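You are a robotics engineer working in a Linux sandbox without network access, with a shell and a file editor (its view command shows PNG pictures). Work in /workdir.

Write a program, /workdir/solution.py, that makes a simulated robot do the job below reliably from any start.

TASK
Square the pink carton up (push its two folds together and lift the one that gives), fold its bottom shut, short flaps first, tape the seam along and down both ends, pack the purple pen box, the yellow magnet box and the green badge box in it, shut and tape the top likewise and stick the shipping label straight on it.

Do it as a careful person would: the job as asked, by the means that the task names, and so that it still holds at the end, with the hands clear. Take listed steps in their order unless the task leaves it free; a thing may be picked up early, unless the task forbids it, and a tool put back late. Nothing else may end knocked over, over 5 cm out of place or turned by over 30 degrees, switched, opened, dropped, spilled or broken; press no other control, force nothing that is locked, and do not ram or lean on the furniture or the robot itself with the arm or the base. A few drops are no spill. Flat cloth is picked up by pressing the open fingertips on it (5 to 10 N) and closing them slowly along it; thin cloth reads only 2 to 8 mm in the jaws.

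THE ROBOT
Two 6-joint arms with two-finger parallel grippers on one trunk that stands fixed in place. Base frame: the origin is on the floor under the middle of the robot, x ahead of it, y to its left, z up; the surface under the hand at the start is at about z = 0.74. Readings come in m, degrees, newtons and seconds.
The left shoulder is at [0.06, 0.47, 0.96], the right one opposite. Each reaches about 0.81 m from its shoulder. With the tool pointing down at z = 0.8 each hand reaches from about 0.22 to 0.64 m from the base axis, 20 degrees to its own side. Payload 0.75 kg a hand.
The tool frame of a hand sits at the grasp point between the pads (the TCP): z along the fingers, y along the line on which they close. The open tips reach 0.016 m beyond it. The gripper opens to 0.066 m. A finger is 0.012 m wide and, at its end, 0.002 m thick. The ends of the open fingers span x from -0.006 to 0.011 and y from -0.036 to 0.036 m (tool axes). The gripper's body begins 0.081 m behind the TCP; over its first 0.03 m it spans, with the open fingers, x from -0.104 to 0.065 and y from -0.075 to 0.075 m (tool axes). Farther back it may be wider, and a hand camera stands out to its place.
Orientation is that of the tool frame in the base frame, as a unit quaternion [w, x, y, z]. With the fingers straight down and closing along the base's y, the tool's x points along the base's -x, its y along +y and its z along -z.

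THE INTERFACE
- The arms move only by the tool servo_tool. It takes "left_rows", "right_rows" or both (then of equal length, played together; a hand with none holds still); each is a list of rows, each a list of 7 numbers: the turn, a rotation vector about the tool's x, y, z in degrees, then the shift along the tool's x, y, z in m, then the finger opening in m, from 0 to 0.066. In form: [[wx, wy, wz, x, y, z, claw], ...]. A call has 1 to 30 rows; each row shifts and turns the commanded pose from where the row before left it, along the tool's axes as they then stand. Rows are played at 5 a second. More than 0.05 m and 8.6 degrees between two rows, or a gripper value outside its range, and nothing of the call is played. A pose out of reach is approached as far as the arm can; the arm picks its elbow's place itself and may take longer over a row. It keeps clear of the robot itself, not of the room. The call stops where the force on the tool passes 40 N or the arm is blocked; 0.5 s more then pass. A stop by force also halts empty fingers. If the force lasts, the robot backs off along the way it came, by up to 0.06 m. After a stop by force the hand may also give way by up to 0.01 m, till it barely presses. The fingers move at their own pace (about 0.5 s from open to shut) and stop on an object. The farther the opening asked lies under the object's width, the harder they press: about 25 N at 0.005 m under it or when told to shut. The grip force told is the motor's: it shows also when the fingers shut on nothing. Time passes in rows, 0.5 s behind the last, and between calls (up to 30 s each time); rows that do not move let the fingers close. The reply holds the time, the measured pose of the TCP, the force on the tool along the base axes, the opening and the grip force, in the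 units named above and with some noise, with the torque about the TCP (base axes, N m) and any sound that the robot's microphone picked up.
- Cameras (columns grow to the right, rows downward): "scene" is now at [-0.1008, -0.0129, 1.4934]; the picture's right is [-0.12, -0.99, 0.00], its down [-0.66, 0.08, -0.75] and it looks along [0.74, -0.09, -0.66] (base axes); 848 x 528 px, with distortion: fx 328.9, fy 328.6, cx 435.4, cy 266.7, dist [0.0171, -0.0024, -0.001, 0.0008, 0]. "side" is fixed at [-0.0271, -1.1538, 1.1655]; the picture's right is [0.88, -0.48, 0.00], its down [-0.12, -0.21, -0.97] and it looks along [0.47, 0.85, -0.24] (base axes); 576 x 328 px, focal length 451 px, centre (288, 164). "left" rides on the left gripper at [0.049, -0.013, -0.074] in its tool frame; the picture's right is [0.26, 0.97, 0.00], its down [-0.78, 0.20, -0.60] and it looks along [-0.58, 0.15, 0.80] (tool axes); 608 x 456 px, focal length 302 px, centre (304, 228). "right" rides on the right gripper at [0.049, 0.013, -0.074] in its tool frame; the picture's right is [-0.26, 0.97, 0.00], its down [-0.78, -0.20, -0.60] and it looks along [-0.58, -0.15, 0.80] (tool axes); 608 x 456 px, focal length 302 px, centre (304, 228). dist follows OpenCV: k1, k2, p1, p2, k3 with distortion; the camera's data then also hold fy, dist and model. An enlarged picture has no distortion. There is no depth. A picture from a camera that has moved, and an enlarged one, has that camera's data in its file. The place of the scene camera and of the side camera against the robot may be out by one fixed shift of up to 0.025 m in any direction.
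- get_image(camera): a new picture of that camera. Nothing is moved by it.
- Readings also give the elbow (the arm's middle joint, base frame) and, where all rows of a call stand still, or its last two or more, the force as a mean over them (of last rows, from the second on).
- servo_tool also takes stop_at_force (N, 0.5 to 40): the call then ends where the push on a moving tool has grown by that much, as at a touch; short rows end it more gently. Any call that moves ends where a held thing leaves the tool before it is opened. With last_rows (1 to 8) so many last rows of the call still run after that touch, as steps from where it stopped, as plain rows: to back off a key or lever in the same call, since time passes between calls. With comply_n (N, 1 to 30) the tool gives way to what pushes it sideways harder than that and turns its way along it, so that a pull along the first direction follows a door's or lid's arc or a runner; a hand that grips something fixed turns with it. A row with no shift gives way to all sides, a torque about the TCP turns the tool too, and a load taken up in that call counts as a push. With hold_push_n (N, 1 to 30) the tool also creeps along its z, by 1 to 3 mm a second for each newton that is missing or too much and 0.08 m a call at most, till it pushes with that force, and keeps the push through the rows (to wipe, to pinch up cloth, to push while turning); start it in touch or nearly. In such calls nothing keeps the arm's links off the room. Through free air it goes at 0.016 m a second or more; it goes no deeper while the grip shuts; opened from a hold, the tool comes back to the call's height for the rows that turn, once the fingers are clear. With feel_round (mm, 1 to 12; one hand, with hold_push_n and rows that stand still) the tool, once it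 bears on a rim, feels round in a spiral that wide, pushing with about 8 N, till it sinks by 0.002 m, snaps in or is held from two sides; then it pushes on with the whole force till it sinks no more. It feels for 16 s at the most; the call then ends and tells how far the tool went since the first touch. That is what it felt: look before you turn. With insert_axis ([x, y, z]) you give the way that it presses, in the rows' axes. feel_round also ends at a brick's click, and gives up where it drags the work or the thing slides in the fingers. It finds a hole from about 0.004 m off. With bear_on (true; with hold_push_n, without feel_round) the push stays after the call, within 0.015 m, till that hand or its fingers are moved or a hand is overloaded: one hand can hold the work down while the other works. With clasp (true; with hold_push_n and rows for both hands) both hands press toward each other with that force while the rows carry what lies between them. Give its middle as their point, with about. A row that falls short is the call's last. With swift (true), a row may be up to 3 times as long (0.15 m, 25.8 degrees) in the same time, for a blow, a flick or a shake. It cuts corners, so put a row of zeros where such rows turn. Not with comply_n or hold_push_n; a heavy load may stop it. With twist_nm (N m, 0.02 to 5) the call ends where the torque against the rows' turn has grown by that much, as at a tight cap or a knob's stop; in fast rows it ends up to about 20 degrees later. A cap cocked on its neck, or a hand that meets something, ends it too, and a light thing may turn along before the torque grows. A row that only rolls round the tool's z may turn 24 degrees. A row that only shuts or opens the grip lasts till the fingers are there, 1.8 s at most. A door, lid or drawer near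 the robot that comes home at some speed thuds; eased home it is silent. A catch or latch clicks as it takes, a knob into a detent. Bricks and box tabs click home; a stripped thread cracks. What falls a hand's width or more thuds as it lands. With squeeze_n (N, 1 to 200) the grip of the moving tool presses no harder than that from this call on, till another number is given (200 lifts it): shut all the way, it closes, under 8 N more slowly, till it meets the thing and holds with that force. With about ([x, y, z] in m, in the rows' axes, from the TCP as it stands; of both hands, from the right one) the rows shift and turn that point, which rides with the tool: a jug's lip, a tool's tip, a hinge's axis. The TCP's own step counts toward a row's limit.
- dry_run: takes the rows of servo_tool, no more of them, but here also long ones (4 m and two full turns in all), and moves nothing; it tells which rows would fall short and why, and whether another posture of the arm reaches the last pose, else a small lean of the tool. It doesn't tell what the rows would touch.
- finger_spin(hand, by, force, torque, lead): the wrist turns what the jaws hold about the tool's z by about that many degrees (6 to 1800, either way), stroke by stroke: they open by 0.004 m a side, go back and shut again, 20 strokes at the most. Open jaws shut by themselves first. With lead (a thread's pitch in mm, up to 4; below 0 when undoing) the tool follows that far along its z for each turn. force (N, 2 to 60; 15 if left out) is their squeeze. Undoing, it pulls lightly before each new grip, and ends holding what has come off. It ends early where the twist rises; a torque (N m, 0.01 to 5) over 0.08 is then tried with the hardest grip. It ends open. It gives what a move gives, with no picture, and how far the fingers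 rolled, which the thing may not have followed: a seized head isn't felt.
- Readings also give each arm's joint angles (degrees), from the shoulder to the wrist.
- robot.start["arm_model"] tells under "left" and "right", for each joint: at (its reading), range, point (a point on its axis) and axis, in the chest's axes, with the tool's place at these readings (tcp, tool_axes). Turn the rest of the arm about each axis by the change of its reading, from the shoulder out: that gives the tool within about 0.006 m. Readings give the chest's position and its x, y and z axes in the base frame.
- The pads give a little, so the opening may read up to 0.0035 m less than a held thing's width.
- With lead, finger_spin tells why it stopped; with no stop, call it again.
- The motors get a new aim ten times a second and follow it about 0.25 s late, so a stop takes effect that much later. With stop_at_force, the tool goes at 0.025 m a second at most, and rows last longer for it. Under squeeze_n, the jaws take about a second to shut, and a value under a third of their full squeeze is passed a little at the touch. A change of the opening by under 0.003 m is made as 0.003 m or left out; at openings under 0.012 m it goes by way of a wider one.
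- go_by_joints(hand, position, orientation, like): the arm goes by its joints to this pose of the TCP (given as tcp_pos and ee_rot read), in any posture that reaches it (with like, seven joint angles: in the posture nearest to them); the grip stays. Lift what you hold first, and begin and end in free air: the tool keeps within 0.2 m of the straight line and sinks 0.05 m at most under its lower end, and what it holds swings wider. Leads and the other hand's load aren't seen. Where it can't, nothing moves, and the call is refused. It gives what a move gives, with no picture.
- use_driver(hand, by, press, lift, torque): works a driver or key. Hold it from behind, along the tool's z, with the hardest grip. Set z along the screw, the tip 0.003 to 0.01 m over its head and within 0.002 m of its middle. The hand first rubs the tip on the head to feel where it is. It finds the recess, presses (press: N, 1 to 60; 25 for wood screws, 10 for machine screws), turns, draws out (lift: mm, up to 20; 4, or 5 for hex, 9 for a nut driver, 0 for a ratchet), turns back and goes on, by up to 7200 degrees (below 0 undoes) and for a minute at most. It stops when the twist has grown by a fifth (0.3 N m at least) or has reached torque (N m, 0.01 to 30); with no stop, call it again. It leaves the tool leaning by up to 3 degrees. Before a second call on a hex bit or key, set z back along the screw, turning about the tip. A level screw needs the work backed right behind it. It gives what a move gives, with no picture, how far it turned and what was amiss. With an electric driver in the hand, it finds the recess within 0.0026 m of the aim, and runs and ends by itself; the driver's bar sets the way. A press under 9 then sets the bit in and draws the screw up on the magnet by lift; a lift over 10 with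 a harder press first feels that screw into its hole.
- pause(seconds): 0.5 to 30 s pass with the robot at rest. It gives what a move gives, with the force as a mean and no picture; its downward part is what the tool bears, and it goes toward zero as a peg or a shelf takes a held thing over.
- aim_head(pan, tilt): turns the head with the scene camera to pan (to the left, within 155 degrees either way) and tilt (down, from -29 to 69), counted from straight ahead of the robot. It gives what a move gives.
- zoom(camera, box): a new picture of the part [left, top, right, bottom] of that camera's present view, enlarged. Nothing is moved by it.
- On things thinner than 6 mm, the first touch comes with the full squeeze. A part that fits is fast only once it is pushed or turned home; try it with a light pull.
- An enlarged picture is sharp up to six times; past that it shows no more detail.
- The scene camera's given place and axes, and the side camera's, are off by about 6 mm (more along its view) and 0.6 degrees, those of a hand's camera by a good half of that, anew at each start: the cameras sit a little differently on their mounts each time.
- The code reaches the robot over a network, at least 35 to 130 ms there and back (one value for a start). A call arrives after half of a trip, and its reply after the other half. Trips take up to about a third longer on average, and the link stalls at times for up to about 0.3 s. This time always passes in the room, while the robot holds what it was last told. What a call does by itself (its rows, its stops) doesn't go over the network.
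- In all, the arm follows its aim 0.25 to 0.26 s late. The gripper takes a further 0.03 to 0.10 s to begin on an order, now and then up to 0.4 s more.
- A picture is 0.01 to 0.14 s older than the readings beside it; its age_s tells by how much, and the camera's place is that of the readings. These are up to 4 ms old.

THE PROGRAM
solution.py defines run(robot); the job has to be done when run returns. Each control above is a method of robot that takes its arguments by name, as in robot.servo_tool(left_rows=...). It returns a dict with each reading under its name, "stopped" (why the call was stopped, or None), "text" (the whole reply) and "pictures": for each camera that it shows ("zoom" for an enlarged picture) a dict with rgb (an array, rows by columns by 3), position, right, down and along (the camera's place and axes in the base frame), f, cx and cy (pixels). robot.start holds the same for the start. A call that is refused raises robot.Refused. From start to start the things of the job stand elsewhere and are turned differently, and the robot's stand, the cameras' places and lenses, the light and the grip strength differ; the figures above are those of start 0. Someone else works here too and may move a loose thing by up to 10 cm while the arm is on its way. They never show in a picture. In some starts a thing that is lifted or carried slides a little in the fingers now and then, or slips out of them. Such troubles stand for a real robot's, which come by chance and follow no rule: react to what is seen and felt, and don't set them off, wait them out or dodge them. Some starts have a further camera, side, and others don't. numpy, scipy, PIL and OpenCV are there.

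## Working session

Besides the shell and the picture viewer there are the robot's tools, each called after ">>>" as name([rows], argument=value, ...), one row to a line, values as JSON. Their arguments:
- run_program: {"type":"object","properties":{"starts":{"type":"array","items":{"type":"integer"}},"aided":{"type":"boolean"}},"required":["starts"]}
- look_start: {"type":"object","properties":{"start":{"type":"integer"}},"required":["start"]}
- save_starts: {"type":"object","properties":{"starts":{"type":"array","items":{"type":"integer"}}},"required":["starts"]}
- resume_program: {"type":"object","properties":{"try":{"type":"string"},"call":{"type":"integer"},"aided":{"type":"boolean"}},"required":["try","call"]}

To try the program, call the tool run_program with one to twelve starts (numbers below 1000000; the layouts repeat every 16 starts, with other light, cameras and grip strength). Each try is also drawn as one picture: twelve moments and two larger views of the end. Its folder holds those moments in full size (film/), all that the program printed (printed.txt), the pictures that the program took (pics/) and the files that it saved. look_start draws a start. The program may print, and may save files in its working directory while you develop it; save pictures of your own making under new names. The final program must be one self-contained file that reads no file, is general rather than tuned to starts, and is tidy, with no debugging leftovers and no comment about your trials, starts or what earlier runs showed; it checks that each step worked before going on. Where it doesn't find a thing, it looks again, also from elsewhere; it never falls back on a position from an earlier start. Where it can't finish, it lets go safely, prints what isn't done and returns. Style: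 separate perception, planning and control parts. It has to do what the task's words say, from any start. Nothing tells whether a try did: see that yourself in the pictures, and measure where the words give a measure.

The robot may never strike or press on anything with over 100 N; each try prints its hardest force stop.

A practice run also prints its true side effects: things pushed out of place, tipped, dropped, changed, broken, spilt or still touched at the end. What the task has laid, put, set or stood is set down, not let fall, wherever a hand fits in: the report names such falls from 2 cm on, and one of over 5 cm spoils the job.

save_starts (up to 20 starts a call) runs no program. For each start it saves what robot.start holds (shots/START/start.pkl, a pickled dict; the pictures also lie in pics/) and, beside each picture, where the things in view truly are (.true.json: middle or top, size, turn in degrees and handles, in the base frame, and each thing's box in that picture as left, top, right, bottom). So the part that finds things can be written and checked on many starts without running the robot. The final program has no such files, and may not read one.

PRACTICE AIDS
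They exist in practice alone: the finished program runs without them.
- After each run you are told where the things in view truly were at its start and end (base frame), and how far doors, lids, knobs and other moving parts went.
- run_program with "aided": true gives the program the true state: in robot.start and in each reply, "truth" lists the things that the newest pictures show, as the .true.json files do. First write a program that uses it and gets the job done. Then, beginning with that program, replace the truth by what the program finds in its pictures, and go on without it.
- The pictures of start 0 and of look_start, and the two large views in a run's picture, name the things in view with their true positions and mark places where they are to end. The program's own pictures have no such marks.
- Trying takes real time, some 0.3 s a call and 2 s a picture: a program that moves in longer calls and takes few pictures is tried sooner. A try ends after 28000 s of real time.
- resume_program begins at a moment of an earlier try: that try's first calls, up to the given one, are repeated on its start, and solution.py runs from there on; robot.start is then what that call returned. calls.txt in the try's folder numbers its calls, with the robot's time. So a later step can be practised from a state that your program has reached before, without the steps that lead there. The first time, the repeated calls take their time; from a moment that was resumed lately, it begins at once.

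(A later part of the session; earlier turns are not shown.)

```bash
cd /workdir; cat dev/go.sh dev/log.sh dev/run.py; ls runs | tail -30; dev/log.sh 129_start77 215 260
```

```text
#!/bin/bash
# usage: go.sh "stage stage from..to" [RUN_startS/mark] [gun|peek]   -> writes solution.py
cd /workdir; dev/snap.sh
S=None; [ -n "$2" ] && S="'/workdir/runs/$2.pkl'"
cat > solution.py <<F
import sys; sys.path.insert(0,'/workdir/dev')
from run import go
def run(robot): go(robot,'$1',$S,'$3')
F
#!/bin/bash
# usage: log.sh RUN_startS [from-regex] [to-regex] ; GV=exclude regex
f=/workdir/runs/${1:-$(ls -t /workdir/runs | head -1)}/log.txt
if [ -n "$2" ]; then sed -n "/$2/,/${3:-zzzz}/p" $f; else cat $f; fi | grep -v "${GV:-room}" | sed "s/NOTE \['heard: //; s/'\]//" | cut -c1-${W:-140}
"""Development runner: logs, marks for resuming, truth beside the program's own findings."""
import contextlib, pickle, time, traceback, types
import job, vision, core, cart, gunx, geo
from job import *
np.set_printoptions(precision=3,suppress=True,linewidth=220,legacy='1.25')
mm=lambda v:np.round(np.asarray(v)*1000).astype(int)
S=types.SimpleNamespace(n=0,t=0,tr={},seen={},j=None,more='',names=[],pic=0)
_call=core.Arms.call
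def call(s,name,**kw):
    robot=s.robot; box={}
    class Spy:
        Refused=robot.Refused
        def __getattr__(_,n):
            def f(**k):
                S.n+=1; box['r']=r=getattr(robot,n)(**k); return r
            return f
    s.robot=Spy()
    try: return _call(s,name,**kw)
    finally:
        s.robot=robot; r=box.get('r')
        if r is not None:
            S.t=r.get('t',S.t)
            if 'truth' in r: S.tr={t['name']:t for t in r['truth']}; S.seen.update(S.tr)
            if r.get('stopped'): print('   STOP call',S.n,str(r['stopped'])[:150])
            odd=[l[:160] for l in r['text'].split('\n') if name in('servo_tool','go_by_joints','pause') and not l.startswith(('left_','right_','chest','head','t:','left joints','right joints','stops so far','stopped'))]
            if odd: print('   NOTE',' '.join(odd).replace('heard: ',''))
            if (name=='zoom' or kw.get('camera') in HANDS) and S.j is not None and hasattr(S.j.eyes,'white') and S.j.eyes.correction.any():
                pickle.dump(dict(pic=list(r['pictures'].values())[0],truth=S.tr,white=S.j.eyes.white,cam=S.j.eyes.correction,arms={h:(a.p,a.R,a.q,a.gap) for h,a in s.arm.items()}),open(f'v{S.n:03d}.pkl','wb'))
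        else: print('   REFUSED',name)
core.Arms.call=call
def truth_line(tag):
    try:
        c,R,th=cart.pose(S.tr)
        print('     true',tag,mm(c),'hd %.0f'%heading(R[:,0]),'e',np.round(R[:,2],2),'th %.0f'%th,' '.join(''.join(w[0] for w in n.split()[2:4])+':%.0f'%t['now'] for n,t in sorted(S.tr.items()) if n.endswith('flap') and abs(t['now'])>2))
    except Exception as e: pass
_carton=Eyes.carton
def carton(s,guess,flaps):
    print('   call',S.n+1,end=''); out=_carton(s,guess,flaps); truth_line(''); return out
Eyes.carton=carton
def show(tag,hands):
    for h in hands:
        a=S.j.hands[h]; print(f'   {tag:14s}{h[0].upper()}',mm(a.tip),'miss',mm(a.miss),'F',np.round(a.force).astype(int),'gap %.1f'%(a.gap*1000),'call',S.n)
def mark(name):
    S.names.append(name); name+=str(S.names.count(name)) if S.names.count(name)>1 else ''
    j=S.j; robot=j.hands.robot; j.hands.robot=None
    pickle.dump(dict(job=j,n=S.n,names=S.names,seen=S.seen),open(name+'.pkl','wb')); j.hands.robot=robot; print('MARK',name,'call',S.n,'t %.0f'%S.t)
class B:
    tr=property(lambda s:S.tr); pos=lambda s,h:S.j.hands[h].p; ori=lambda s,h:S.j.hands[h].R
def see(tag,*a):
    j=S.j
    if tag=='mark': return mark(a[0])
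    if tag=='setback':
        j.eyes.view(*j.eyes.WHOLE) if hasattr(j.eyes,'white') else 0; return truth_line('setback call %d'%S.n)
    if tag=='pressed':
        l,r=j.hands['left'],j.hands['right']; return print('   pressed',a[1],'d',mm(np.linalg.norm(l.tip-r.tip)))
    if tag=='gun rolled':
        g,st=a[:2]; st=tuple(round(float(x),3) for x in st); r=g.arm; c=j.carton; Bm=np.array([c.u,c.a,Z])
        print('   roll',str(st).replace(' ',''),'tw%.0f'%a[2],'miss',mm(Bm@r.miss),'track',mm(Bm@(g.track.middle-c.middle)),'F',np.round(Bm@r.force).astype(int),'gap %.1f'%(r.gap*1000),'%.0fN'%r.reading['right_finger_force'],'call',S.n,end=' ')
        if 'gun' in S.more:
            j.eyes.view(r.tip+Z*0.05,0.17)
            try:
                cc,R,th=cart.pose(S.tr); P,tl,ro=gunx.truegun(B(),-c.u); print('true',mm(Bm@(P-cc-Z*LID)),'tilt %.0f roll %.0f'%(tl,ro),'mv',mm(Bm@(cc-c.middle))[:2],end='')
            except Exception as e: pass
        return print()
    show(tag,a)
    if 'peek' in S.more: j.eyes.view(j.hands[a[0]].tip,0.2); truth_line(tag)
job.see=see
ALL='survey clear_table stand_up seal turn_over purple yellow green seal2 stick_label tidy_gun'.split()
def go(robot,stages,state=None,more=''):
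    S.more=more
    with open('log.txt','w',buffering=1) as f, contextlib.redirect_stdout(f): go2(robot,stages,state)
    L=open('log.txt').read().split('\n'); print('\n'.join([l[:130] for l in L if any(w in l for w in ('Setback','TROUBLE','CRASH','thud','WARN'))][-7:]+[l for l in L if 'MARK' in l][-1:]))
def go2(robot,stages,state):
    S.tr={t['name']:t for t in robot.start.get('truth',[])}; S.seen=dict(S.tr); S.n=0; S.names=[]
    if state:
        d=pickle.load(open(state,'rb')); S.j=j=d['job']; j.hands.robot=robot; getattr(j,'gun',j).__dict__.setdefault('taken',False); S.n,S.names,S.seen=d['n'],d['names'],d['seen']
    else: S.j=j=Job(robot)
    steps=dict(zip(ALL,(s for _,s in j.steps())))
    if isinstance(stages,str):
        out=[]
        for w in stages.split():
            if '..' in w: a,z=w.split('..'); out+=ALL[ALL.index(a) if a else 0:ALL.index(z)+1 if z else None]
            else: out.append(w)
        stages=out
    for st in stages:
        name=st if isinstance(st,str) else st.__name__
        try: (steps.get(st) or getattr(j,st))() if isinstance(st,str) else st(j)
        except Trouble as e: print('TROUBLE',name,e); j.withdraw(); return
        except Exception as e: print('CRASH',repr(e),[(f.name,f.lineno) for f in traceback.extract_tb(e.__traceback__)][-3:]); return
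        mark(name.rstrip('2'))
125_start62
125_start63
125_start64
126_start54
126_start60
126_start64
127_start42
127_start51
127_start54
128_start65
128_start66
128_start67
128_start68
128_start69
128_start70
128_start71
128_start72
129_start73
129_start74
129_start75
129_start76
129_start77
129_start78
129_start79
129_start80
129_start81
129_start82
129_start83
129_start84
130_start76
   second flap   L [399 -80 935] miss [-1  1  3] F [ 1 -1  9] gap 40.1 call 215
   second flap   R [ 364 -119  932] miss [-2  0  1] F [-2  0 12] gap 40.3 call 215
   call 217   carton [0.021] [ 395. -109.] [-22.  88.  93.  94.  85.  86.]
     true  [ 394 -107  876] hd -21 e [-0.  0.  1.] th 88 bb:90 bt:3 fb:90 lb:91 rb:97
   straddle      L [324 -80 934] miss [-1  1  0] F [ 0  0 13] gap 66.1 call 222
   call 223   carton [0.043] [ 393. -109.] [-22.  89.  95.  94.  85.  86.]
     true  [ 393 -108  876] hd -21 e [ 0. -0.  1.] th 88 bb:90 fb:90 ft:3 lb:91 rb:97
MARK long call 223 t 351
   gun misfit [0.19] [ 0.651 -0.496  0.769] [0. 0. 1.]
   gun misfit [0.19] [ 0.651 -0.496  0.769] [0. 0. 1.]
   gun gripped   R [ 457 -486  750] miss [0 0 1] F [0 0 5] gap 23.0 call 230
   STOP call 233 stopped in row 8 (right hand): the held thing left the tool; the commanded pose is now the measured one
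Setback: stopped in row 8 (right hand): the held thing left the tool; the commanded pose is now the measured one
     true setback call 234 [ 388 -108  876] hd -23 e [-0.  0.  1.] th 88 bb:86 fb:86 ft:3 lb:91 rb:96
   call 239   carton [0.021] [ 388. -108.] [-23.  87.  54.  57.  85.  87.]
     true  [ 384 -106  876] hd -24 e [ 0. -0.  1.] th 90 bb:53 fb:53 lb:91 rb:96
   tape 00000000000000000000000000000000000000000000000000000000
   call 241   carton [0.02] [ 387. -108.] [-23.  87.  54.  56.  85.  87.]
     true  [ 384 -106  876] hd -24 e [ 0. -0.  1.] th 90 bb:53 fb:53 lb:91 rb:96
   gun misfit [1.67, 1.31, 1.22, 1.2, 2.32, 1.3] [ 0.785 -0.048  0.769] [0. 0. 1.]
   call 244   carton [0.02] [ 387. -108.] [-24.  87.  55.  56.  85.  87.]
     true  [ 384 -106  876] hd -24 e [ 0. -0.  1.] th 90 bb:53 fb:53 lb:91 rb:96
Setback: the tape gun lies out of reach
     true setback call 245 [ 384 -106  876] hd -24 e [ 0. -0.  1.] th 90 bb:53 fb:53 lb:91 rb:96
   gun misfit [1.65, 1.32, 1.19, 1.21, 2.52, 1.35] [ 0.785 -0.048  0.769] [0. 0. 1.]
   call 250   carton [0.02] [ 388. -108.] [-23.  87.  57.  55.  85.  87.]
     true  [ 384 -106  876] hd -24 e [ 0. -0.  1.] th 90 bb:53 fb:53 lb:91 rb:96
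Setback: the tape gun lies out of reach
     true setback call 251 [ 384 -106  876] hd -24 e [ 0. -0.  1.] th 90 bb:53 fb:53 lb:91 rb:96
   gun misfit [1.67, 1.29, 1.19, 1.21, 2.48, 1.33] [ 0.784 -0.047  0.769] [0. 0. 1.]
   call 256   carton [0.021] [ 387. -108.] [-24.  87.  56.  56.  85.  87.]
     true  [ 384 -106  876] hd -24 e [ 0. -0.  1.] th 90 bb:53 fb:53 lb:91 rb:96
Setback: the tape gun lies out of reach
     true setback call 257 [ 384 -106  876] hd -24 e [ 0. -0.  1.] th 90 bb:53 fb:53 lb:91 rb:96
   gun misfit [1.65, 1.26, 1.2, 1.21, 2.35, 1.3] [ 0.784 -0.048  0.769] [0. 0. 1.]
   call 262   carton [0.02] [ 388. -108.] [-23.  87.  57.  55.  85.  87.]
     true  [ 384 -106  876] hd -24 e [ 0. -0.  1.] th 90 bb:53 fb:53 lb:91 rb:96
Setback: the tape gun lies out of reach
     true setback call 263 [ 384 -106  876] hd -24 e [ 0. -0.  1.] th 90 bb:53 fb:53 lb:91 rb:96
   gun misfit [1.63, 1.29, 1.22, 1.21, 2.51, 1.33] [ 0.785 -0.047  0.769] [0. 0. 1.]
   call 268   carton [0.02] [ 387. -108.] [-23.  87.  57.  56.  85.  87.]
     true  [ 384 -106  876] hd -24 e [ 0. -0.  1.] th 90 bb:53 fb:53 lb:91 rb:96
Setback: the tape gun lies out of reach
     true setback call 269 [ 384 -106  876] hd -24 e [ 0. -0.  1.] th 90 bb:53 fb:53 lb:91 rb:96
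   gun misfit [1.65, 1.28, 1.18, 1.2, 2.37, 1.34] [ 0.784 -0.048  0.769] [0. 0. 1.]
   call 274   carton [0.02] [ 387. -108.] [-23.  87.  56.  56.  85.  87.]
     true  [ 384 -106  876] hd -24 e [ 0. -0.  1.] th 90 bb:53 fb:53 lb:91 rb:96
Setback: the tape gun lies out of reach
     true setback call 275 [ 384 -106  876] hd -24 e [ 0. -0.  1.] th 90 bb:53 fb:53 lb:91 rb:96
   gun misfit [1.66, 1.27, 1.22, 1.21, 2.5, 1.33] [ 0.785 -0.048  0.769] [0. 0. 1.]
Setback: the tape gun cannot be brought to its place
     true setback call 280 [ 384 -106  876] hd -24 e [ 0. -0.  1.] th 90 bb:53 fb:53 lb:91 rb:96
   call 283   carton [0.021] [ 387. -108.] [-23.  87.  54.  56.  85.  87.]
     true  [ 384 -106  876] hd -24 e [ 0. -0.  1.] th 90 bb:53 fb:53 lb:91 rb:96
   tape 00000000000000000000000000000000000000000000000000000000
   call 285   carton [0.021] [ 387. -108.] [-23.  87.  55.  55.  85.  87.]
     true  [ 384 -106  876] hd -24 e [ 0. -0.  1.] th 90 bb:53 fb:53 lb:91 rb:96
   gun misfit [1.67, 1.3, 1.21, 1.23, 2.42, 1.32] [ 0.784 -0.047  0.769] [0. 0. 1.]
   call 288   carton [0.02] [ 387. -108.] [-23.  87.  57.  56.  85.  87.]
     true  [ 384 -106  876] hd -24 e [ 0. -0.  1.] th 90 bb:53 fb:53 lb:91 rb:96
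Setback: the tape gun lies out of reach
     true setback call 289 [ 384 -106  876] hd -24 e [ 0. -0.  1.] th 90 bb:53 fb:53 lb:91 rb:96
   gun misfit [1.67, 1.27, 1.19, 1.21, 2.37, 1.38] [ 0.787 -0.048  0.769] [0. 0. 1.]
   call 294   carton [0.021] [ 387. -108.] [-23.  88.  55.  56.  85.  87.]
     true  [ 384 -106  876] hd -24 e [ 0. -0.  1.] th 90 bb:53 fb:53 lb:91 rb:96
Setback: the tape gun lies out of reach
     true setback call 295 [ 384 -106  876] hd -24 e [ 0. -0.  1.] th 90 bb:53 fb:53 lb:91 rb:96
   gun misfit [1.62, 1.27, 1.19, 1.21, 2.3, 1.36] [ 0.785 -0.048  0.769] [0. 0. 1.]
   call 300   carton [0.02] [ 388. -108.] [-23.  87.  55.  55.  85.  87.]
     true  [ 384 -106  876] hd -24 e [ 0. -0.  1.] th 90 bb:53 fb:53 lb:91 rb:96
Setback: the tape gun lies out of reach
     true setback call 301 [ 384 -106  876] hd -24 e [ 0. -0.  1.] th 90 bb:53 fb:53 lb:91 rb:96
   gun misfit [1.64, 1.28, 1.19, 1.2, 2.51, 1.37] [ 0.783 -0.047  0.769] [0. 0. 1.]
   call 306   carton [0.021] [ 387. -108.] [-24.  87.  54.  56.  85.  87.]
     true  [ 384 -106  876] hd -24 e [ 0. -0.  1.] th 90 bb:53 fb:53 lb:91 rb:96
Setback: the tape gun lies out of reach
     true setback call 307 [ 384 -106  876] hd -24 e [ 0. -0.  1.] th 90 bb:53 fb:53 lb:91 rb:96
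   gun misfit [1.64, 1.3, 1.18, 1.22, 2.48, 1.3] [ 0.784 -0.048  0.769] [0. 0. 1.]
   call 312   carton [0.021] [ 387. -108.] [-23.  88.  54.  56.  85.  87.]
     true  [ 384 -106  876] hd -24 e [ 0. -0.  1.] th 90 bb:53 fb:53 lb:91 rb:96
Setback: the tape gun lies out of reach
     true setback call 313 [ 384 -106  876] hd -24 e [ 0. -0.  1.] th 90 bb:53 fb:53 lb:91 rb:96
   gun misfit [1.7, 1.29, 1.21, 1.21, 2.3, 1.33] [ 0.784 -0.048  0.769] [0. 0. 1.]
   call 318   carton [0.02] [ 387. -108.] [-23.  87.  55.  56.  85.  87.]
     true  [ 384 -106  876] hd -24 e [ 0. -0.  1.] th 90 bb:53 fb:53 lb:91 rb:96
Setback: the tape gun lies out of reach
     true setback call 319 [ 384 -106  876] hd -24 e [ 0. -0.  1.] th 90 bb:53 fb:53 lb:91 rb:96
   gun misfit [1.6, 1.28, 1.22, 1.22, 2.32, 1.37] [ 0.785 -0.048  0.769] [0. 0. 1.]
Setback: the tape gun cannot be brought to its place
     true setback call 324 [ 384 -106  876] hd -24 e [ 0. -0.  1.] th 90 bb:53 fb:53 lb:91 rb:96
   call 327   carton [0.021] [ 388. -108.] [-23.  88.  55.  56.  85.  86.]
     true  [ 384 -106  876] hd -24 e [ 0. -0.  1.] th 90 bb:53 fb:53 lb:91 rb:96
   tape 00000000000000000000000000000000000000000000000000000000
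   call 329   carton [0.02] [ 387. -108.] [-23.  87.  54.  55.  85.  86.]
     true  [ 384 -106  876] hd -24 e [ 0. -0.  1.] th 90 bb:53 fb:53 lb:91 rb:96
   gun misfit [1.65, 1.3, 1.19, 1.2, 2.32, 1.33] [ 0.784 -0.048  0.769] [0. 0. 1.]
   call 332   carton [0.02] [ 387. -108.] [-23.  87.  55.  55.  85.  86.]
     true  [ 384 -106  876] hd -24 e [ 0. -0.  1.] th 90 bb:53 fb:53 lb:91 rb:96
Setback: the tape gun lies out of reach
     true setback call 333 [ 384 -106  876] hd -24 e [ 0. -0.  1.] th 90 bb:53 fb:53 lb:91 rb:96
   gun misfit [1.69, 1.3, 1.19, 1.21, 2.34, 1.36] [ 0.786 -0.048  0.769] [0. 0. 1.]
   call 338   carton [0.021] [ 387. -108.] [-23.  88.  56.  56.  85.  86.]
     true  [ 384 -106  876] hd -24 e [ 0. -0.  1.] th 90 bb:53 fb:53 lb:91 rb:96
Setback: the tape gun lies out of reach
     true setback call 339 [ 384 -106  876] hd -24 e [ 0. -0.  1.] th 90 bb:53 fb:53 lb:91 rb:96
   gun misfit [1.65, 1.3, 1.28, 1.21, 2.36, 1.37] [ 0.787 -0.047  0.769] [0. 0. 1.]
   call 344   carton [0.021] [ 387. -108.] [-23.  87.  54.  56.  85.  86.]
     true  [ 384 -106  876] hd -24 e [ 0. -0.  1.] th 90 bb:53 fb:53 lb:91 rb:96
Setback: the tape gun lies out of reach
     true setback call 345 [ 384 -106  876] hd -24 e [ 0. -0.  1.] th 90 bb:53 fb:53 lb:91 rb:96
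   gun misfit [1.65, 1.32, 1.22, 1.22, 2.43, 1.41] [ 0.784 -0.048  0.769] [0. 0. 1.]
   call 350   carton [0.02] [ 388. -108.] [-23.  87.  54.  55.  85.  86.]
     true  [ 384 -106  876] hd -24 e [ 0. -0.  1.] th 90 bb:53 fb:53 lb:91 rb:96
Setback: the tape gun lies out of reach
     true setback call 351 [ 384 -106  876] hd -24 e [ 0. -0.  1.] th 90 bb:53 fb:53 lb:91 rb:96
   gun misfit [1.66, 1.27, 1.22, 1.21, 2.33, 1.35] [ 0.785 -0.048  0.769] [0. 0. 1.]
   call 356   carton [0.02] [ 387. -108.] [-23.  87.  55.  56.  85.  86.]
     true  [ 384 -106  876] hd -24 e [ 0. -0.  1.] th 90 bb:53 fb:53 lb:91 rb:96
Setback: the tape gun lies out of reach
     true setback call 357 [ 384 -106  876] hd -24 e [ 0. -0.  1.] th 90 bb:53 fb:53 lb:91 rb:96
   gun misfit [1.63, 1.3, 1.2, 1.22, 2.35, 1.36] [ 0.784 -0.048  0.769] [0. 0. 1.]
   call 362   carton [0.021] [ 387. -108.] [-23.  88.  54.  56.  85.  86.]
     true  [ 384 -106  876] hd -24 e [ 0. -0.  1.] th 90 bb:53 fb:53 lb:91 rb:96
Setback: the tape gun lies out of reach
     true setback call 363 [ 384 -106  876] hd -24 e [ 0. -0.  1.] th 90 bb:53 fb:53 lb:91 rb:96
   gun misfit [1.66, 1.31, 1.19, 1.21, 2.52, 1.31] [ 0.786 -0.048  0.769] [0. 0. 1.]
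Setback: the tape gun cannot be brought to its place
     true setback call 368 [ 384 -106  876] hd -24 e [ 0. -0.  1.] th 90 bb:53 fb:53 lb:91 rb:96
   call 371   carton [0.021] [ 387. -108.] [-23.  87.  54.  56.  85.  86.]
     true  [ 384 -106  876] hd -24 e [ 0. -0.  1.] th 90 bb:53 fb:53 lb:91 rb:96
   tape 00000000000000000000000000000000000000000000000000000000
   call 373   carton [0.02] [ 387. -108.] [-23.  87.  54.  55.  85.  86.]
     true  [ 384 -106  876] hd -24 e [ 0. -0.  1.] th 90 bb:53 fb:53 lb:91 rb:96
   gun misfit [1.64, 1.26, 1.19, 1.21, 2.3, 1.38] [ 0.784 -0.048  0.769] [0. 0. 1.]
   call 376   carton [0.02] [ 388. -108.] [-24.  87.  55.  56.  85.  86.]
     true  [ 384 -106  876] hd -24 e [ 0. -0.  1.] th 90 bb:53 fb:53 lb:91 rb:96
Setback: the tape gun lies out of reach
     true setback call 377 [ 384 -106  876] hd -24 e [ 0. -0.  1.] th 90 bb:53 fb:53 lb:91 rb:96
   gun misfit [1.69, 1.3, 1.21, 1.21, 2.46, 1.35] [ 0.785 -0.048  0.769] [0. 0. 1.]
   call 382   carton [0.02] [ 387. -108.] [-23.  87.  55.  56.  85.  86.]
     true  [ 384 -106  876] hd -24 e [ 0. -0.  1.] th 90 bb:53 fb:53 lb:91 rb:96
Setback: the tape gun lies out of reach
     true setback call 383 [ 384 -106  876] hd -24 e [ 0. -0.  1.] th 90 bb:53 fb:53 lb:91 rb:96
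   gun misfit [1.64, 1.26, 1.2, 1.21, 2.3, 1.37] [ 0.787 -0.048  0.769] [0. 0. 1.]
   call 388   carton [0.02] [ 387. -108.] [-23.  87.  57.  56.  85.  86.]
     true  [ 384 -106  876] hd -24 e [ 0. -0.  1.] th 90 bb:53 fb:53 lb:91 rb:96
Setback: the tape gun lies out of reach
     true setback call 389 [ 384 -106  876] hd -24 e [ 0. -0.  1.] th 90 bb:53 fb:53 lb:91 rb:96
   gun misfit [1.64, 1.28, 1.21, 1.2, 2.38, 1.34] [ 0.787 -0.048  0.769] [0. 0. 1.]
   call 394   carton [0.02] [ 388. -108.] [-23.  87.  54.  55.  85.  86.]
     true  [ 384 -106  876] hd -24 e [ 0. -0.  1.] th 90 bb:53 fb:53 lb:91 rb:96
Setback: the tape gun lies out of reach
     true setback call 395 [ 384 -106  876] hd -24 e [ 0. -0.  1.] th 90 bb:53 fb:53 lb:91 rb:96
   gun misfit [1.66, 1.28, 1.23, 1.2, 2.4, 1.33] [ 0.785 -0.048  0.769] [0. 0. 1.]
   call 400   carton [0.021] [ 387. -108.] [-23.  88.  54.  57.  85.  86.]
     true  [ 384 -106  876] hd -24 e [ 0. -0.  1.] th 90 bb:53 fb:53 lb:91 rb:96
Setback: the tape gun lies out of reach
     true setback call 401 [ 384 -106  876] hd -24 e [ 0. -0.  1.] th 90 bb:53 fb:53 lb:91 rb:96
   gun misfit [1.63, 1.25, 1.21, 1.22, 2.51, 1.32] [ 0.785 -0.048  0.769] [0. 0. 1.]
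   call 406   carton [0.02] [ 387. -108.] [-23.  87.  54.  56.  85.  86.]
     true  [ 384 -106  876] hd -24 e [ 0. -0.  1.] th 90 bb:53 fb:53 lb:91 rb:96
Setback: the tape gun lies out of reach
     true setback call 407 [ 384 -106  876] hd -24 e [ 0. -0.  1.] th 90 bb:53 fb:53 lb:91 rb:96
   gun misfit [1.66, 1.26, 1.19, 1.21, 2.43, 1.39] [ 0.785 -0.048  0.769] [0. 0. 1.]
Setback: the tape gun cannot be brought to its place
     true setback call 412 [ 384 -106  876] hd -24 e [ 0. -0.  1.] th 90 bb:53 fb:53 lb:91 rb:96
   call 415   carton [0.021] [ 387. -108.] [-23.  88.  54.  56.  85.  86.]
     true  [ 384 -106  876] hd -24 e [ 0. -0.  1.] th 90 bb:53 fb:53 lb:91 rb:96
   tape 00000000000000000000000000000000000000000000000000000000
   call 417   carton [0.02] [ 387. -108.] [-23.  87.  54.  55.  85.  85.]
     true  [ 384 -106  876] hd -24 e [ 0. -0.  1.] th 90 bb:53 fb:53 lb:91 rb:96
   gun misfit [1.62, 1.27, 1.19, 1.21, 2.36, 1.33] [ 0.784 -0.048  0.769] [0. 0. 1.]
   call 420   carton [0.02] [ 387. -108.] [-24.  87.  54.  56.  85.  85.]
     true  [ 384 -106  876] hd -24 e [ 0. -0.  1.] th 90 bb:53 fb:53 lb:91 rb:96
Setback: the tape gun lies out of reach
     true setback call 421 [ 384 -106  876] hd -24 e [ 0. -0.  1.] th 90 bb:53 fb:53 lb:91 rb:96
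   gun misfit [1.66, 1.3, 1.18, 1.2, 2.43, 1.35] [ 0.787 -0.048  0.769] [0. 0. 1.]
   call 426   carton [0.02] [ 387. -108.] [-23.  87.  55.  56.  85.  85.]
     true  [ 384 -106  876] hd -24 e [ 0. -0.  1.] th 90 bb:53 fb:53 lb:91 rb:96
Setback: the tape gun lies out of reach
     true setback call 427 [ 384 -106  876] hd -24 e [ 0. -0.  1.] th 90 bb:53 fb:53 lb:91 rb:96
   gun misfit [1.67, 1.29, 1.22, 1.22, 2.29, 1.34] [ 0.783 -0.048  0.769] [0. 0. 1.]
   call 432   carton [0.021] [ 387. -108.] [-24.  87.  56.  56.  85.  85.]
     true  [ 384 -106  876] hd -24 e [ 0. -0.  1.] th 90 bb:53 fb:53 lb:91 rb:96
Setback: the tape gun lies out of reach
     true setback call 433 [ 384 -106  876] hd -24 e [ 0. -0.  1.] th 90 bb:53 fb:53 lb:91 rb:96
   gun misfit [1.63, 1.33, 1.19, 1.2, 2.45, 1.32] [ 0.786 -0.048  0.769] [0. 0. 1.]
   call 438   carton [0.021] [ 388. -108.] [-24.  87.  57.  56.  85.  85.]
     true  [ 384 -106  876] hd -24 e [ 0. -0.  1.] th 90 bb:53 fb:53 lb:91 rb:96
Setback: the tape gun lies out of reach
     true setback call 439 [ 384 -106  876] hd -24 e [ 0. -0.  1.] th 90 bb:53 fb:53 lb:91 rb:96
   gun misfit [1.64, 1.29, 1.2, 1.21, 2.29, 1.36] [ 0.784 -0.048  0.769] [0. 0. 1.]
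   call 444   carton [0.021] [ 387. -108.] [-24.  87.  57.  56.  85.  85.]
     true  [ 384 -106  876] hd -24 e [ 0. -0.  1.] th 90 bb:53 fb:53 lb:91 rb:96
Setback: the tape gun lies out of reach
     true setback call 445 [ 384 -106  876] hd -24 e [ 0. -0.  1.] th 90 bb:53 fb:53 lb:91 rb:96
   gun misfit [1.64, 1.31, 1.2, 1.21, 2.29, 1.29] [ 0.785 -0.048  0.769] [0. 0. 1.]
   call 450   carton [0.02] [ 388. -108.] [-23.  87.  56.  56.  85.  85.]
     true  [ 384 -106  876] hd -24 e [ 0. -0.  1.] th 90 bb:53 fb:53 lb:91 rb:96
Setback: the tape gun lies out of reach
     true setback call 451 [ 384 -106  876] hd -24 e [ 0. -0.  1.] th 90 bb:53 fb:53 lb:91 rb:96
   gun misfit [1.68, 1.31, 1.21, 1.21, 2.32, 1.39] [ 0.785 -0.047  0.769] [0. 0. 1.]
Setback: the tape gun cannot be brought to its place
     true setback call 456 [ 384 -106  876] hd -24 e [ 0. -0.  1.] th 90 bb:53 fb:53 lb:91 rb:96
   call 459   carton [0.02] [ 388. -108.] [-24.  86.  57.  55.  85.  85.]
     true  [ 384 -106  876] hd -24 e [ 0. -0.  1.] th 90 bb:53 fb:53 lb:91 rb:96
   tape 00000000000000000000000000000000000000000000000000000000
   call 461   carton [0.02] [ 388. -108.] [-23.  87.  55.  56.  85.  85.]
     true  [ 384 -106  876] hd -24 e [ 0. -0.  1.] th 90 bb:53 fb:53 lb:91 rb:96
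   gun misfit [1.7, 1.28, 1.22, 1.21, 2.49, 1.32] [ 0.787 -0.048  0.769] [0. 0. 1.]
   call 464   carton [0.02] [ 388. -108.] [-23.  87.  54.  56.  85.  85.]
     true  [ 384 -106  876] hd -24 e [ 0. -0.  1.] th 90 bb:53 fb:53 lb:91 rb:96
Setback: the tape gun lies out of reach
     true setback call 465 [ 384 -106  876] hd -24 e [ 0. -0.  1.] th 90 bb:53 fb:53 lb:91 rb:96
   gun misfit [1.63, 1.27, 1.17, 1.21, 2.43, 1.32] [ 0.784 -0.048  0.769] [0. 0. 1.]
   call 470   carton [0.021] [ 387. -108.] [-23.  88.  54.  56.  85.  85.]
     true  [ 384 -106  876] hd -24 e [ 0. -0.  1.] th 90 bb:53 fb:53 lb:91 rb:96
Setback: the tape gun lies out of reach
     true setback call 471 [ 384 -106  876] hd -24 e [ 0. -0.  1.] th 90 bb:53 fb:53 lb:91 rb:96
   gun misfit [1.65, 1.29, 1.26, 1.2, 2.45, 1.32] [ 0.787 -0.048  0.769] [0. 0. 1.]
   call 476   carton [0.02] [ 387. -108.] [-23.  87.  55.  56.  85.  85.]
     true  [ 384 -106  876] hd -24 e [ 0. -0.  1.] th 90 bb:53 fb:53 lb:91 rb:96
Setback: the tape gun lies out of reach
     true setback call 477 [ 384 -106  876] hd -24 e [ 0. -0.  1.] th 90 bb:53 fb:53 lb:91 rb:96
   gun misfit [1.66, 1.27, 1.2, 1.22, 2.52, 1.34] [ 0.785 -0.048  0.769] [0. 0. 1.]
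   call 482   carton [0.021] [ 387. -108.] [-23.  88.  56.  56.  85.  85.]
     true  [ 384 -106  876] hd -24 e [ 0. -0.  1.] th 90 bb:53 fb:53 lb:91 rb:96
Setback: the tape gun lies out of reach
     true setback call 483 [ 384 -106  876] hd -24 e [ 0. -0.  1.] th 90 bb:53 fb:53 lb:91 rb:96
   gun misfit [1.67, 1.28, 1.19, 1.22, 2.24, 1.32] [ 0.785 -0.048  0.769] [0. 0. 1.]
   call 488   carton [0.021] [ 387. -108.] [-23.  87.  56.  56.  85.  85.]
     true  [ 384 -106  876] hd -24 e [ 0. -0.  1.] th 90 bb:53 fb:53 lb:91 rb:96
Setback: the tape gun lies out of reach
     true setback call 489 [ 384 -106  876] hd -24 e [ 0. -0.  1.] th 90 bb:53 fb:53 lb:91 rb:96
   gun misfit [1.7, 1.28, 1.2, 1.2, 2.52, 1.34] [ 0.785 -0.048  0.769] [0. 0. 1.]
   call 494   carton [0.021] [ 387. -108.] [-23.  88.  55.  56.  85.  85.]
     true  [ 384 -106  876] hd -24 e [ 0. -0.  1.] th 90 bb:53 fb:53 lb:91 rb:96
Setback: the tape gun lies out of reach
     true setback call 495 [ 384 -106  876] hd -24 e [ 0. -0.  1.] th 90 bb:53 fb:53 lb:91 rb:96
   gun misfit [1.65, 1.33, 1.22, 1.22, 2.33, 1.45] [ 0.787 -0.047  0.769] [0. 0. 1.]
Setback: the tape gun cannot be brought to its place
     true setback call 500 [ 384 -106  876] hd -24 e [ 0. -0.  1.] th 90 bb:53 fb:53 lb:91 rb:96
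   call 503   carton [0.02] [ 387. -108.] [-23.  87.  55.  55.  85.  85.]
     true  [ 384 -106  876] hd -24 e [ 0. -0.  1.] th 90 bb:53 fb:53 lb:91 rb:96
   tape 00000000000000000000000000000000000000000000000000000000
   call 505   carton [0.02] [ 387. -108.] [-23.  87.  54.  56.  85.  84.]
     true  [ 384 -106  876] hd -24 e [ 0. -0.  1.] th 90 bb:53 fb:53 lb:91 rb:96
TROUBLE seal the seam is not taped
```

```bash
cd /workdir; grep -n -E "gun (misfit|fetched|hangs|laid)|STOP|Setback" runs/129_start75/log.txt | cut -c1-150 | head -40; cat dev/gunx.py
```

```text
8:   gun misfit [0.21] [ 0.647 -0.544  0.769] [0. 0. 1.]
47:   gun misfit [0.18] [ 0.646 -0.543  0.769] [0. 0. 1.]
78:   gun misfit [0.17] [ 0.646 -0.544  0.769] [0. 0. 1.]
79:   gun misfit [0.18] [ 0.646 -0.543  0.769] [0. 0. 1.]
132:   STOP call 276 stopped in row 21 (right hand): the held thing left the tool; the commanded pose is now the measured one
134:Setback: stopped in row 21 (right hand): the held thing left the tool; the commanded pose is now the measured one
147:   gun misfit [0.36, 0.42, 0.92, 0.79, 0.88, 1.0] [ 0.59  -0.382  0.892] [ 0.4 -0.9  0. ]
150:   gun fetched   R [ 593 -382  876] miss [0 3 2] F [1 0 1] gap 3.8 call 300
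151:Setback: the fingers have missed the tape gun
153:   gun misfit [0.32, 0.3, 1.24, 1.07, 1.38, 1.21] [ 0.621 -0.43   0.752] [0.1 1.  0. ]
156:   STOP call 314 stopped in row 3 (right hand): the force on the tool passed its limit at 47 N (the readings are from after the stop); the command
157:Setback: stopped in row 3 (right hand): the force on the tool passed its limit at 47 N (the readings are from after the stop); the commanded pose 
159:   gun misfit [0.32, 0.27, 1.28, 0.86, 1.39, 1.24] [ 0.626 -0.431  0.752] [0.1 1.  0. ]
162:   STOP call 326 stopped in row 4 (right hand): the force on the tool passed its limit at 40 N (the readings are from after the stop); the command
163:Setback: stopped in row 4 (right hand): the force on the tool passed its limit at 40 N (the readings are from after the stop); the commanded pose 
165:   gun misfit [0.3, 0.26, 1.31, 1.07, 1.41, 1.24] [ 0.625 -0.432  0.752] [0.1 1.  0. ]
168:   STOP call 340 stopped in row 3 (right hand): the force on the tool passed its limit at 42 N (the readings are from after the stop); the command
169:Setback: stopped in row 3 (right hand): the force on the tool passed its limit at 42 N (the readings are from after the stop); the commanded pose 
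171:   gun misfit [0.3, 0.26, 1.34, 0.84, 1.56, 1.39] [ 0.633 -0.432  0.752] [0.1 1.  0. ]
174:   STOP call 354 stopped in row 3 (right hand): the force on the tool passed its limit at 50 N (the readings are from after the stop); the command
175:Setback: stopped in row 3 (right hand): the force on the tool passed its limit at 50 N (the readings are from after the stop); the commanded pose 
177:   gun misfit [1.75, 1.65, 1.51, 0.4, 0.8, 0.24] [ 0.59  -0.407  0.892] [ 0.4 -0.9  0. ]
180:   gun fetched   R [ 592 -404  873] miss [-2  4 -1] F [-1  0  0] gap 3.8 call 369
181:Setback: the fingers have missed the tape gun
183:   gun misfit [0.36, 0.64, 0.82, 0.86, 0.88, 0.79] [ 0.56  -0.421  0.892] [ 0.4 -0.9  0. ]
184:Setback: the tape gun cannot be brought to its place
189:   gun misfit [0.36, 0.65, 0.84, 0.8, 0.83, 0.71] [ 0.56  -0.421  0.892] [ 0.4 -0.9  0. ]
192:   gun fetched   R [ 774 -520  769] miss [ 7 -3 13] F [-2  0  6] gap 40.9 call 392
193:   gun hangs     R [ 530 -613  766] miss [-1 -1 -2] F [6 0 0] gap 34.9 call 393
194:   gun laid      R [ 540 -596  775] miss [1 0 2] F [-5  0  0] gap 34.2 call 395
195:   gun misfit [0.25] [ 0.438 -0.347  0.769] [0. 0. 1.]
198:   gun fetched   R [ 504 -529  748] miss [-1 -1 -1] F [0 0 1] gap 22.2 call 408
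199:   gun hangs     R [ 504 -529  748] miss [-1 -1 -1] F [-1  0  3] gap 22.2 call 409
200:   gun laid      R [ 453 -541  748] miss [-1  0  0] F [-4  0  3] gap 21.8 call 411
201:   gun misfit [0.18] [ 0.648 -0.548  0.769] [0. 0. 1.]
249:   gun misfit [0.18] [ 0.649 -0.548  0.769] [0. 0. 1.]
282:   gun misfit [0.18] [ 0.648 -0.547  0.769] [0. 0. 1.]
283:   gun misfit [0.18] [ 0.649 -0.547  0.769] [0. 0. 1.]
334:   gun laid      R [ 447 -540  749] miss [3 1 3] F [-1  1  9] gap 22.0 call 611
352:   gun misfit [0.18] [ 0.647 -0.546  0.769] [0. 0. 1.]
from bot import *
from geo import *
def gunname(b): return [n for n in b.tr if 'gun' in n][0]
def inhand(b):
    t=b.tr[gunname(b)]; R=b.ori('right'); p=b.pos('right')
    c=R.T@(t['centre']-p); h=R.T@(t['handles'][0]-p)
    d=c-h; x=unit(d+Y*0.0175); y=unit(-Y+x*x[1]); G=np.column_stack([x,y,np.cross(x,y)])
    return h+G@[0.235,-0.033,0],G
def truegun(b,T):
    """roller, tilt; assumes the gun's plane is upright"""
    t=b.tr[gunname(b)]; c=np.array(t['centre']); h=np.array(t['handles'][0]); d=c-h
    tilt=np.degrees(np.arctan2(-d@T,-d[2])-np.arctan2(0.0175,0.0935))
    x=unit(d)*1.0; z=unit(np.cross(np.cross(d,np.cross(Z,T)),d)); x=rot(z,-np.degrees(np.arctan2(0.0175,0.0935)))@x; y=np.cross(z,x)
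    return h+x*0.235-y*0.033,tilt,np.degrees(np.arcsin(z[2]))
def handfor(gp,gR,P,T,tilt):
    """hand pose with roller at P, travel T, handle leaning forward by tilt"""
    x=-Z*np.cos(np.radians(tilt))-T*np.sin(np.radians(tilt)); z=np.cross(Z,T); W=np.column_stack([x,np.cross(z,x),z])
    R=W@gR.T; return P-R@gp,R
def roller(b,gp): return b.pos('right')+b.ori('right')@gp
def grasp(beta,xg=-0.2,depth=0.004):
    b=np.radians(beta); z=np.array([np.cos(b),0,-np.sin(b)]); x=np.array([np.sin(b),0,np.cos(b)])
    return np.array([xg,0.033,0])+z*depth,frame(z,x=x)
```

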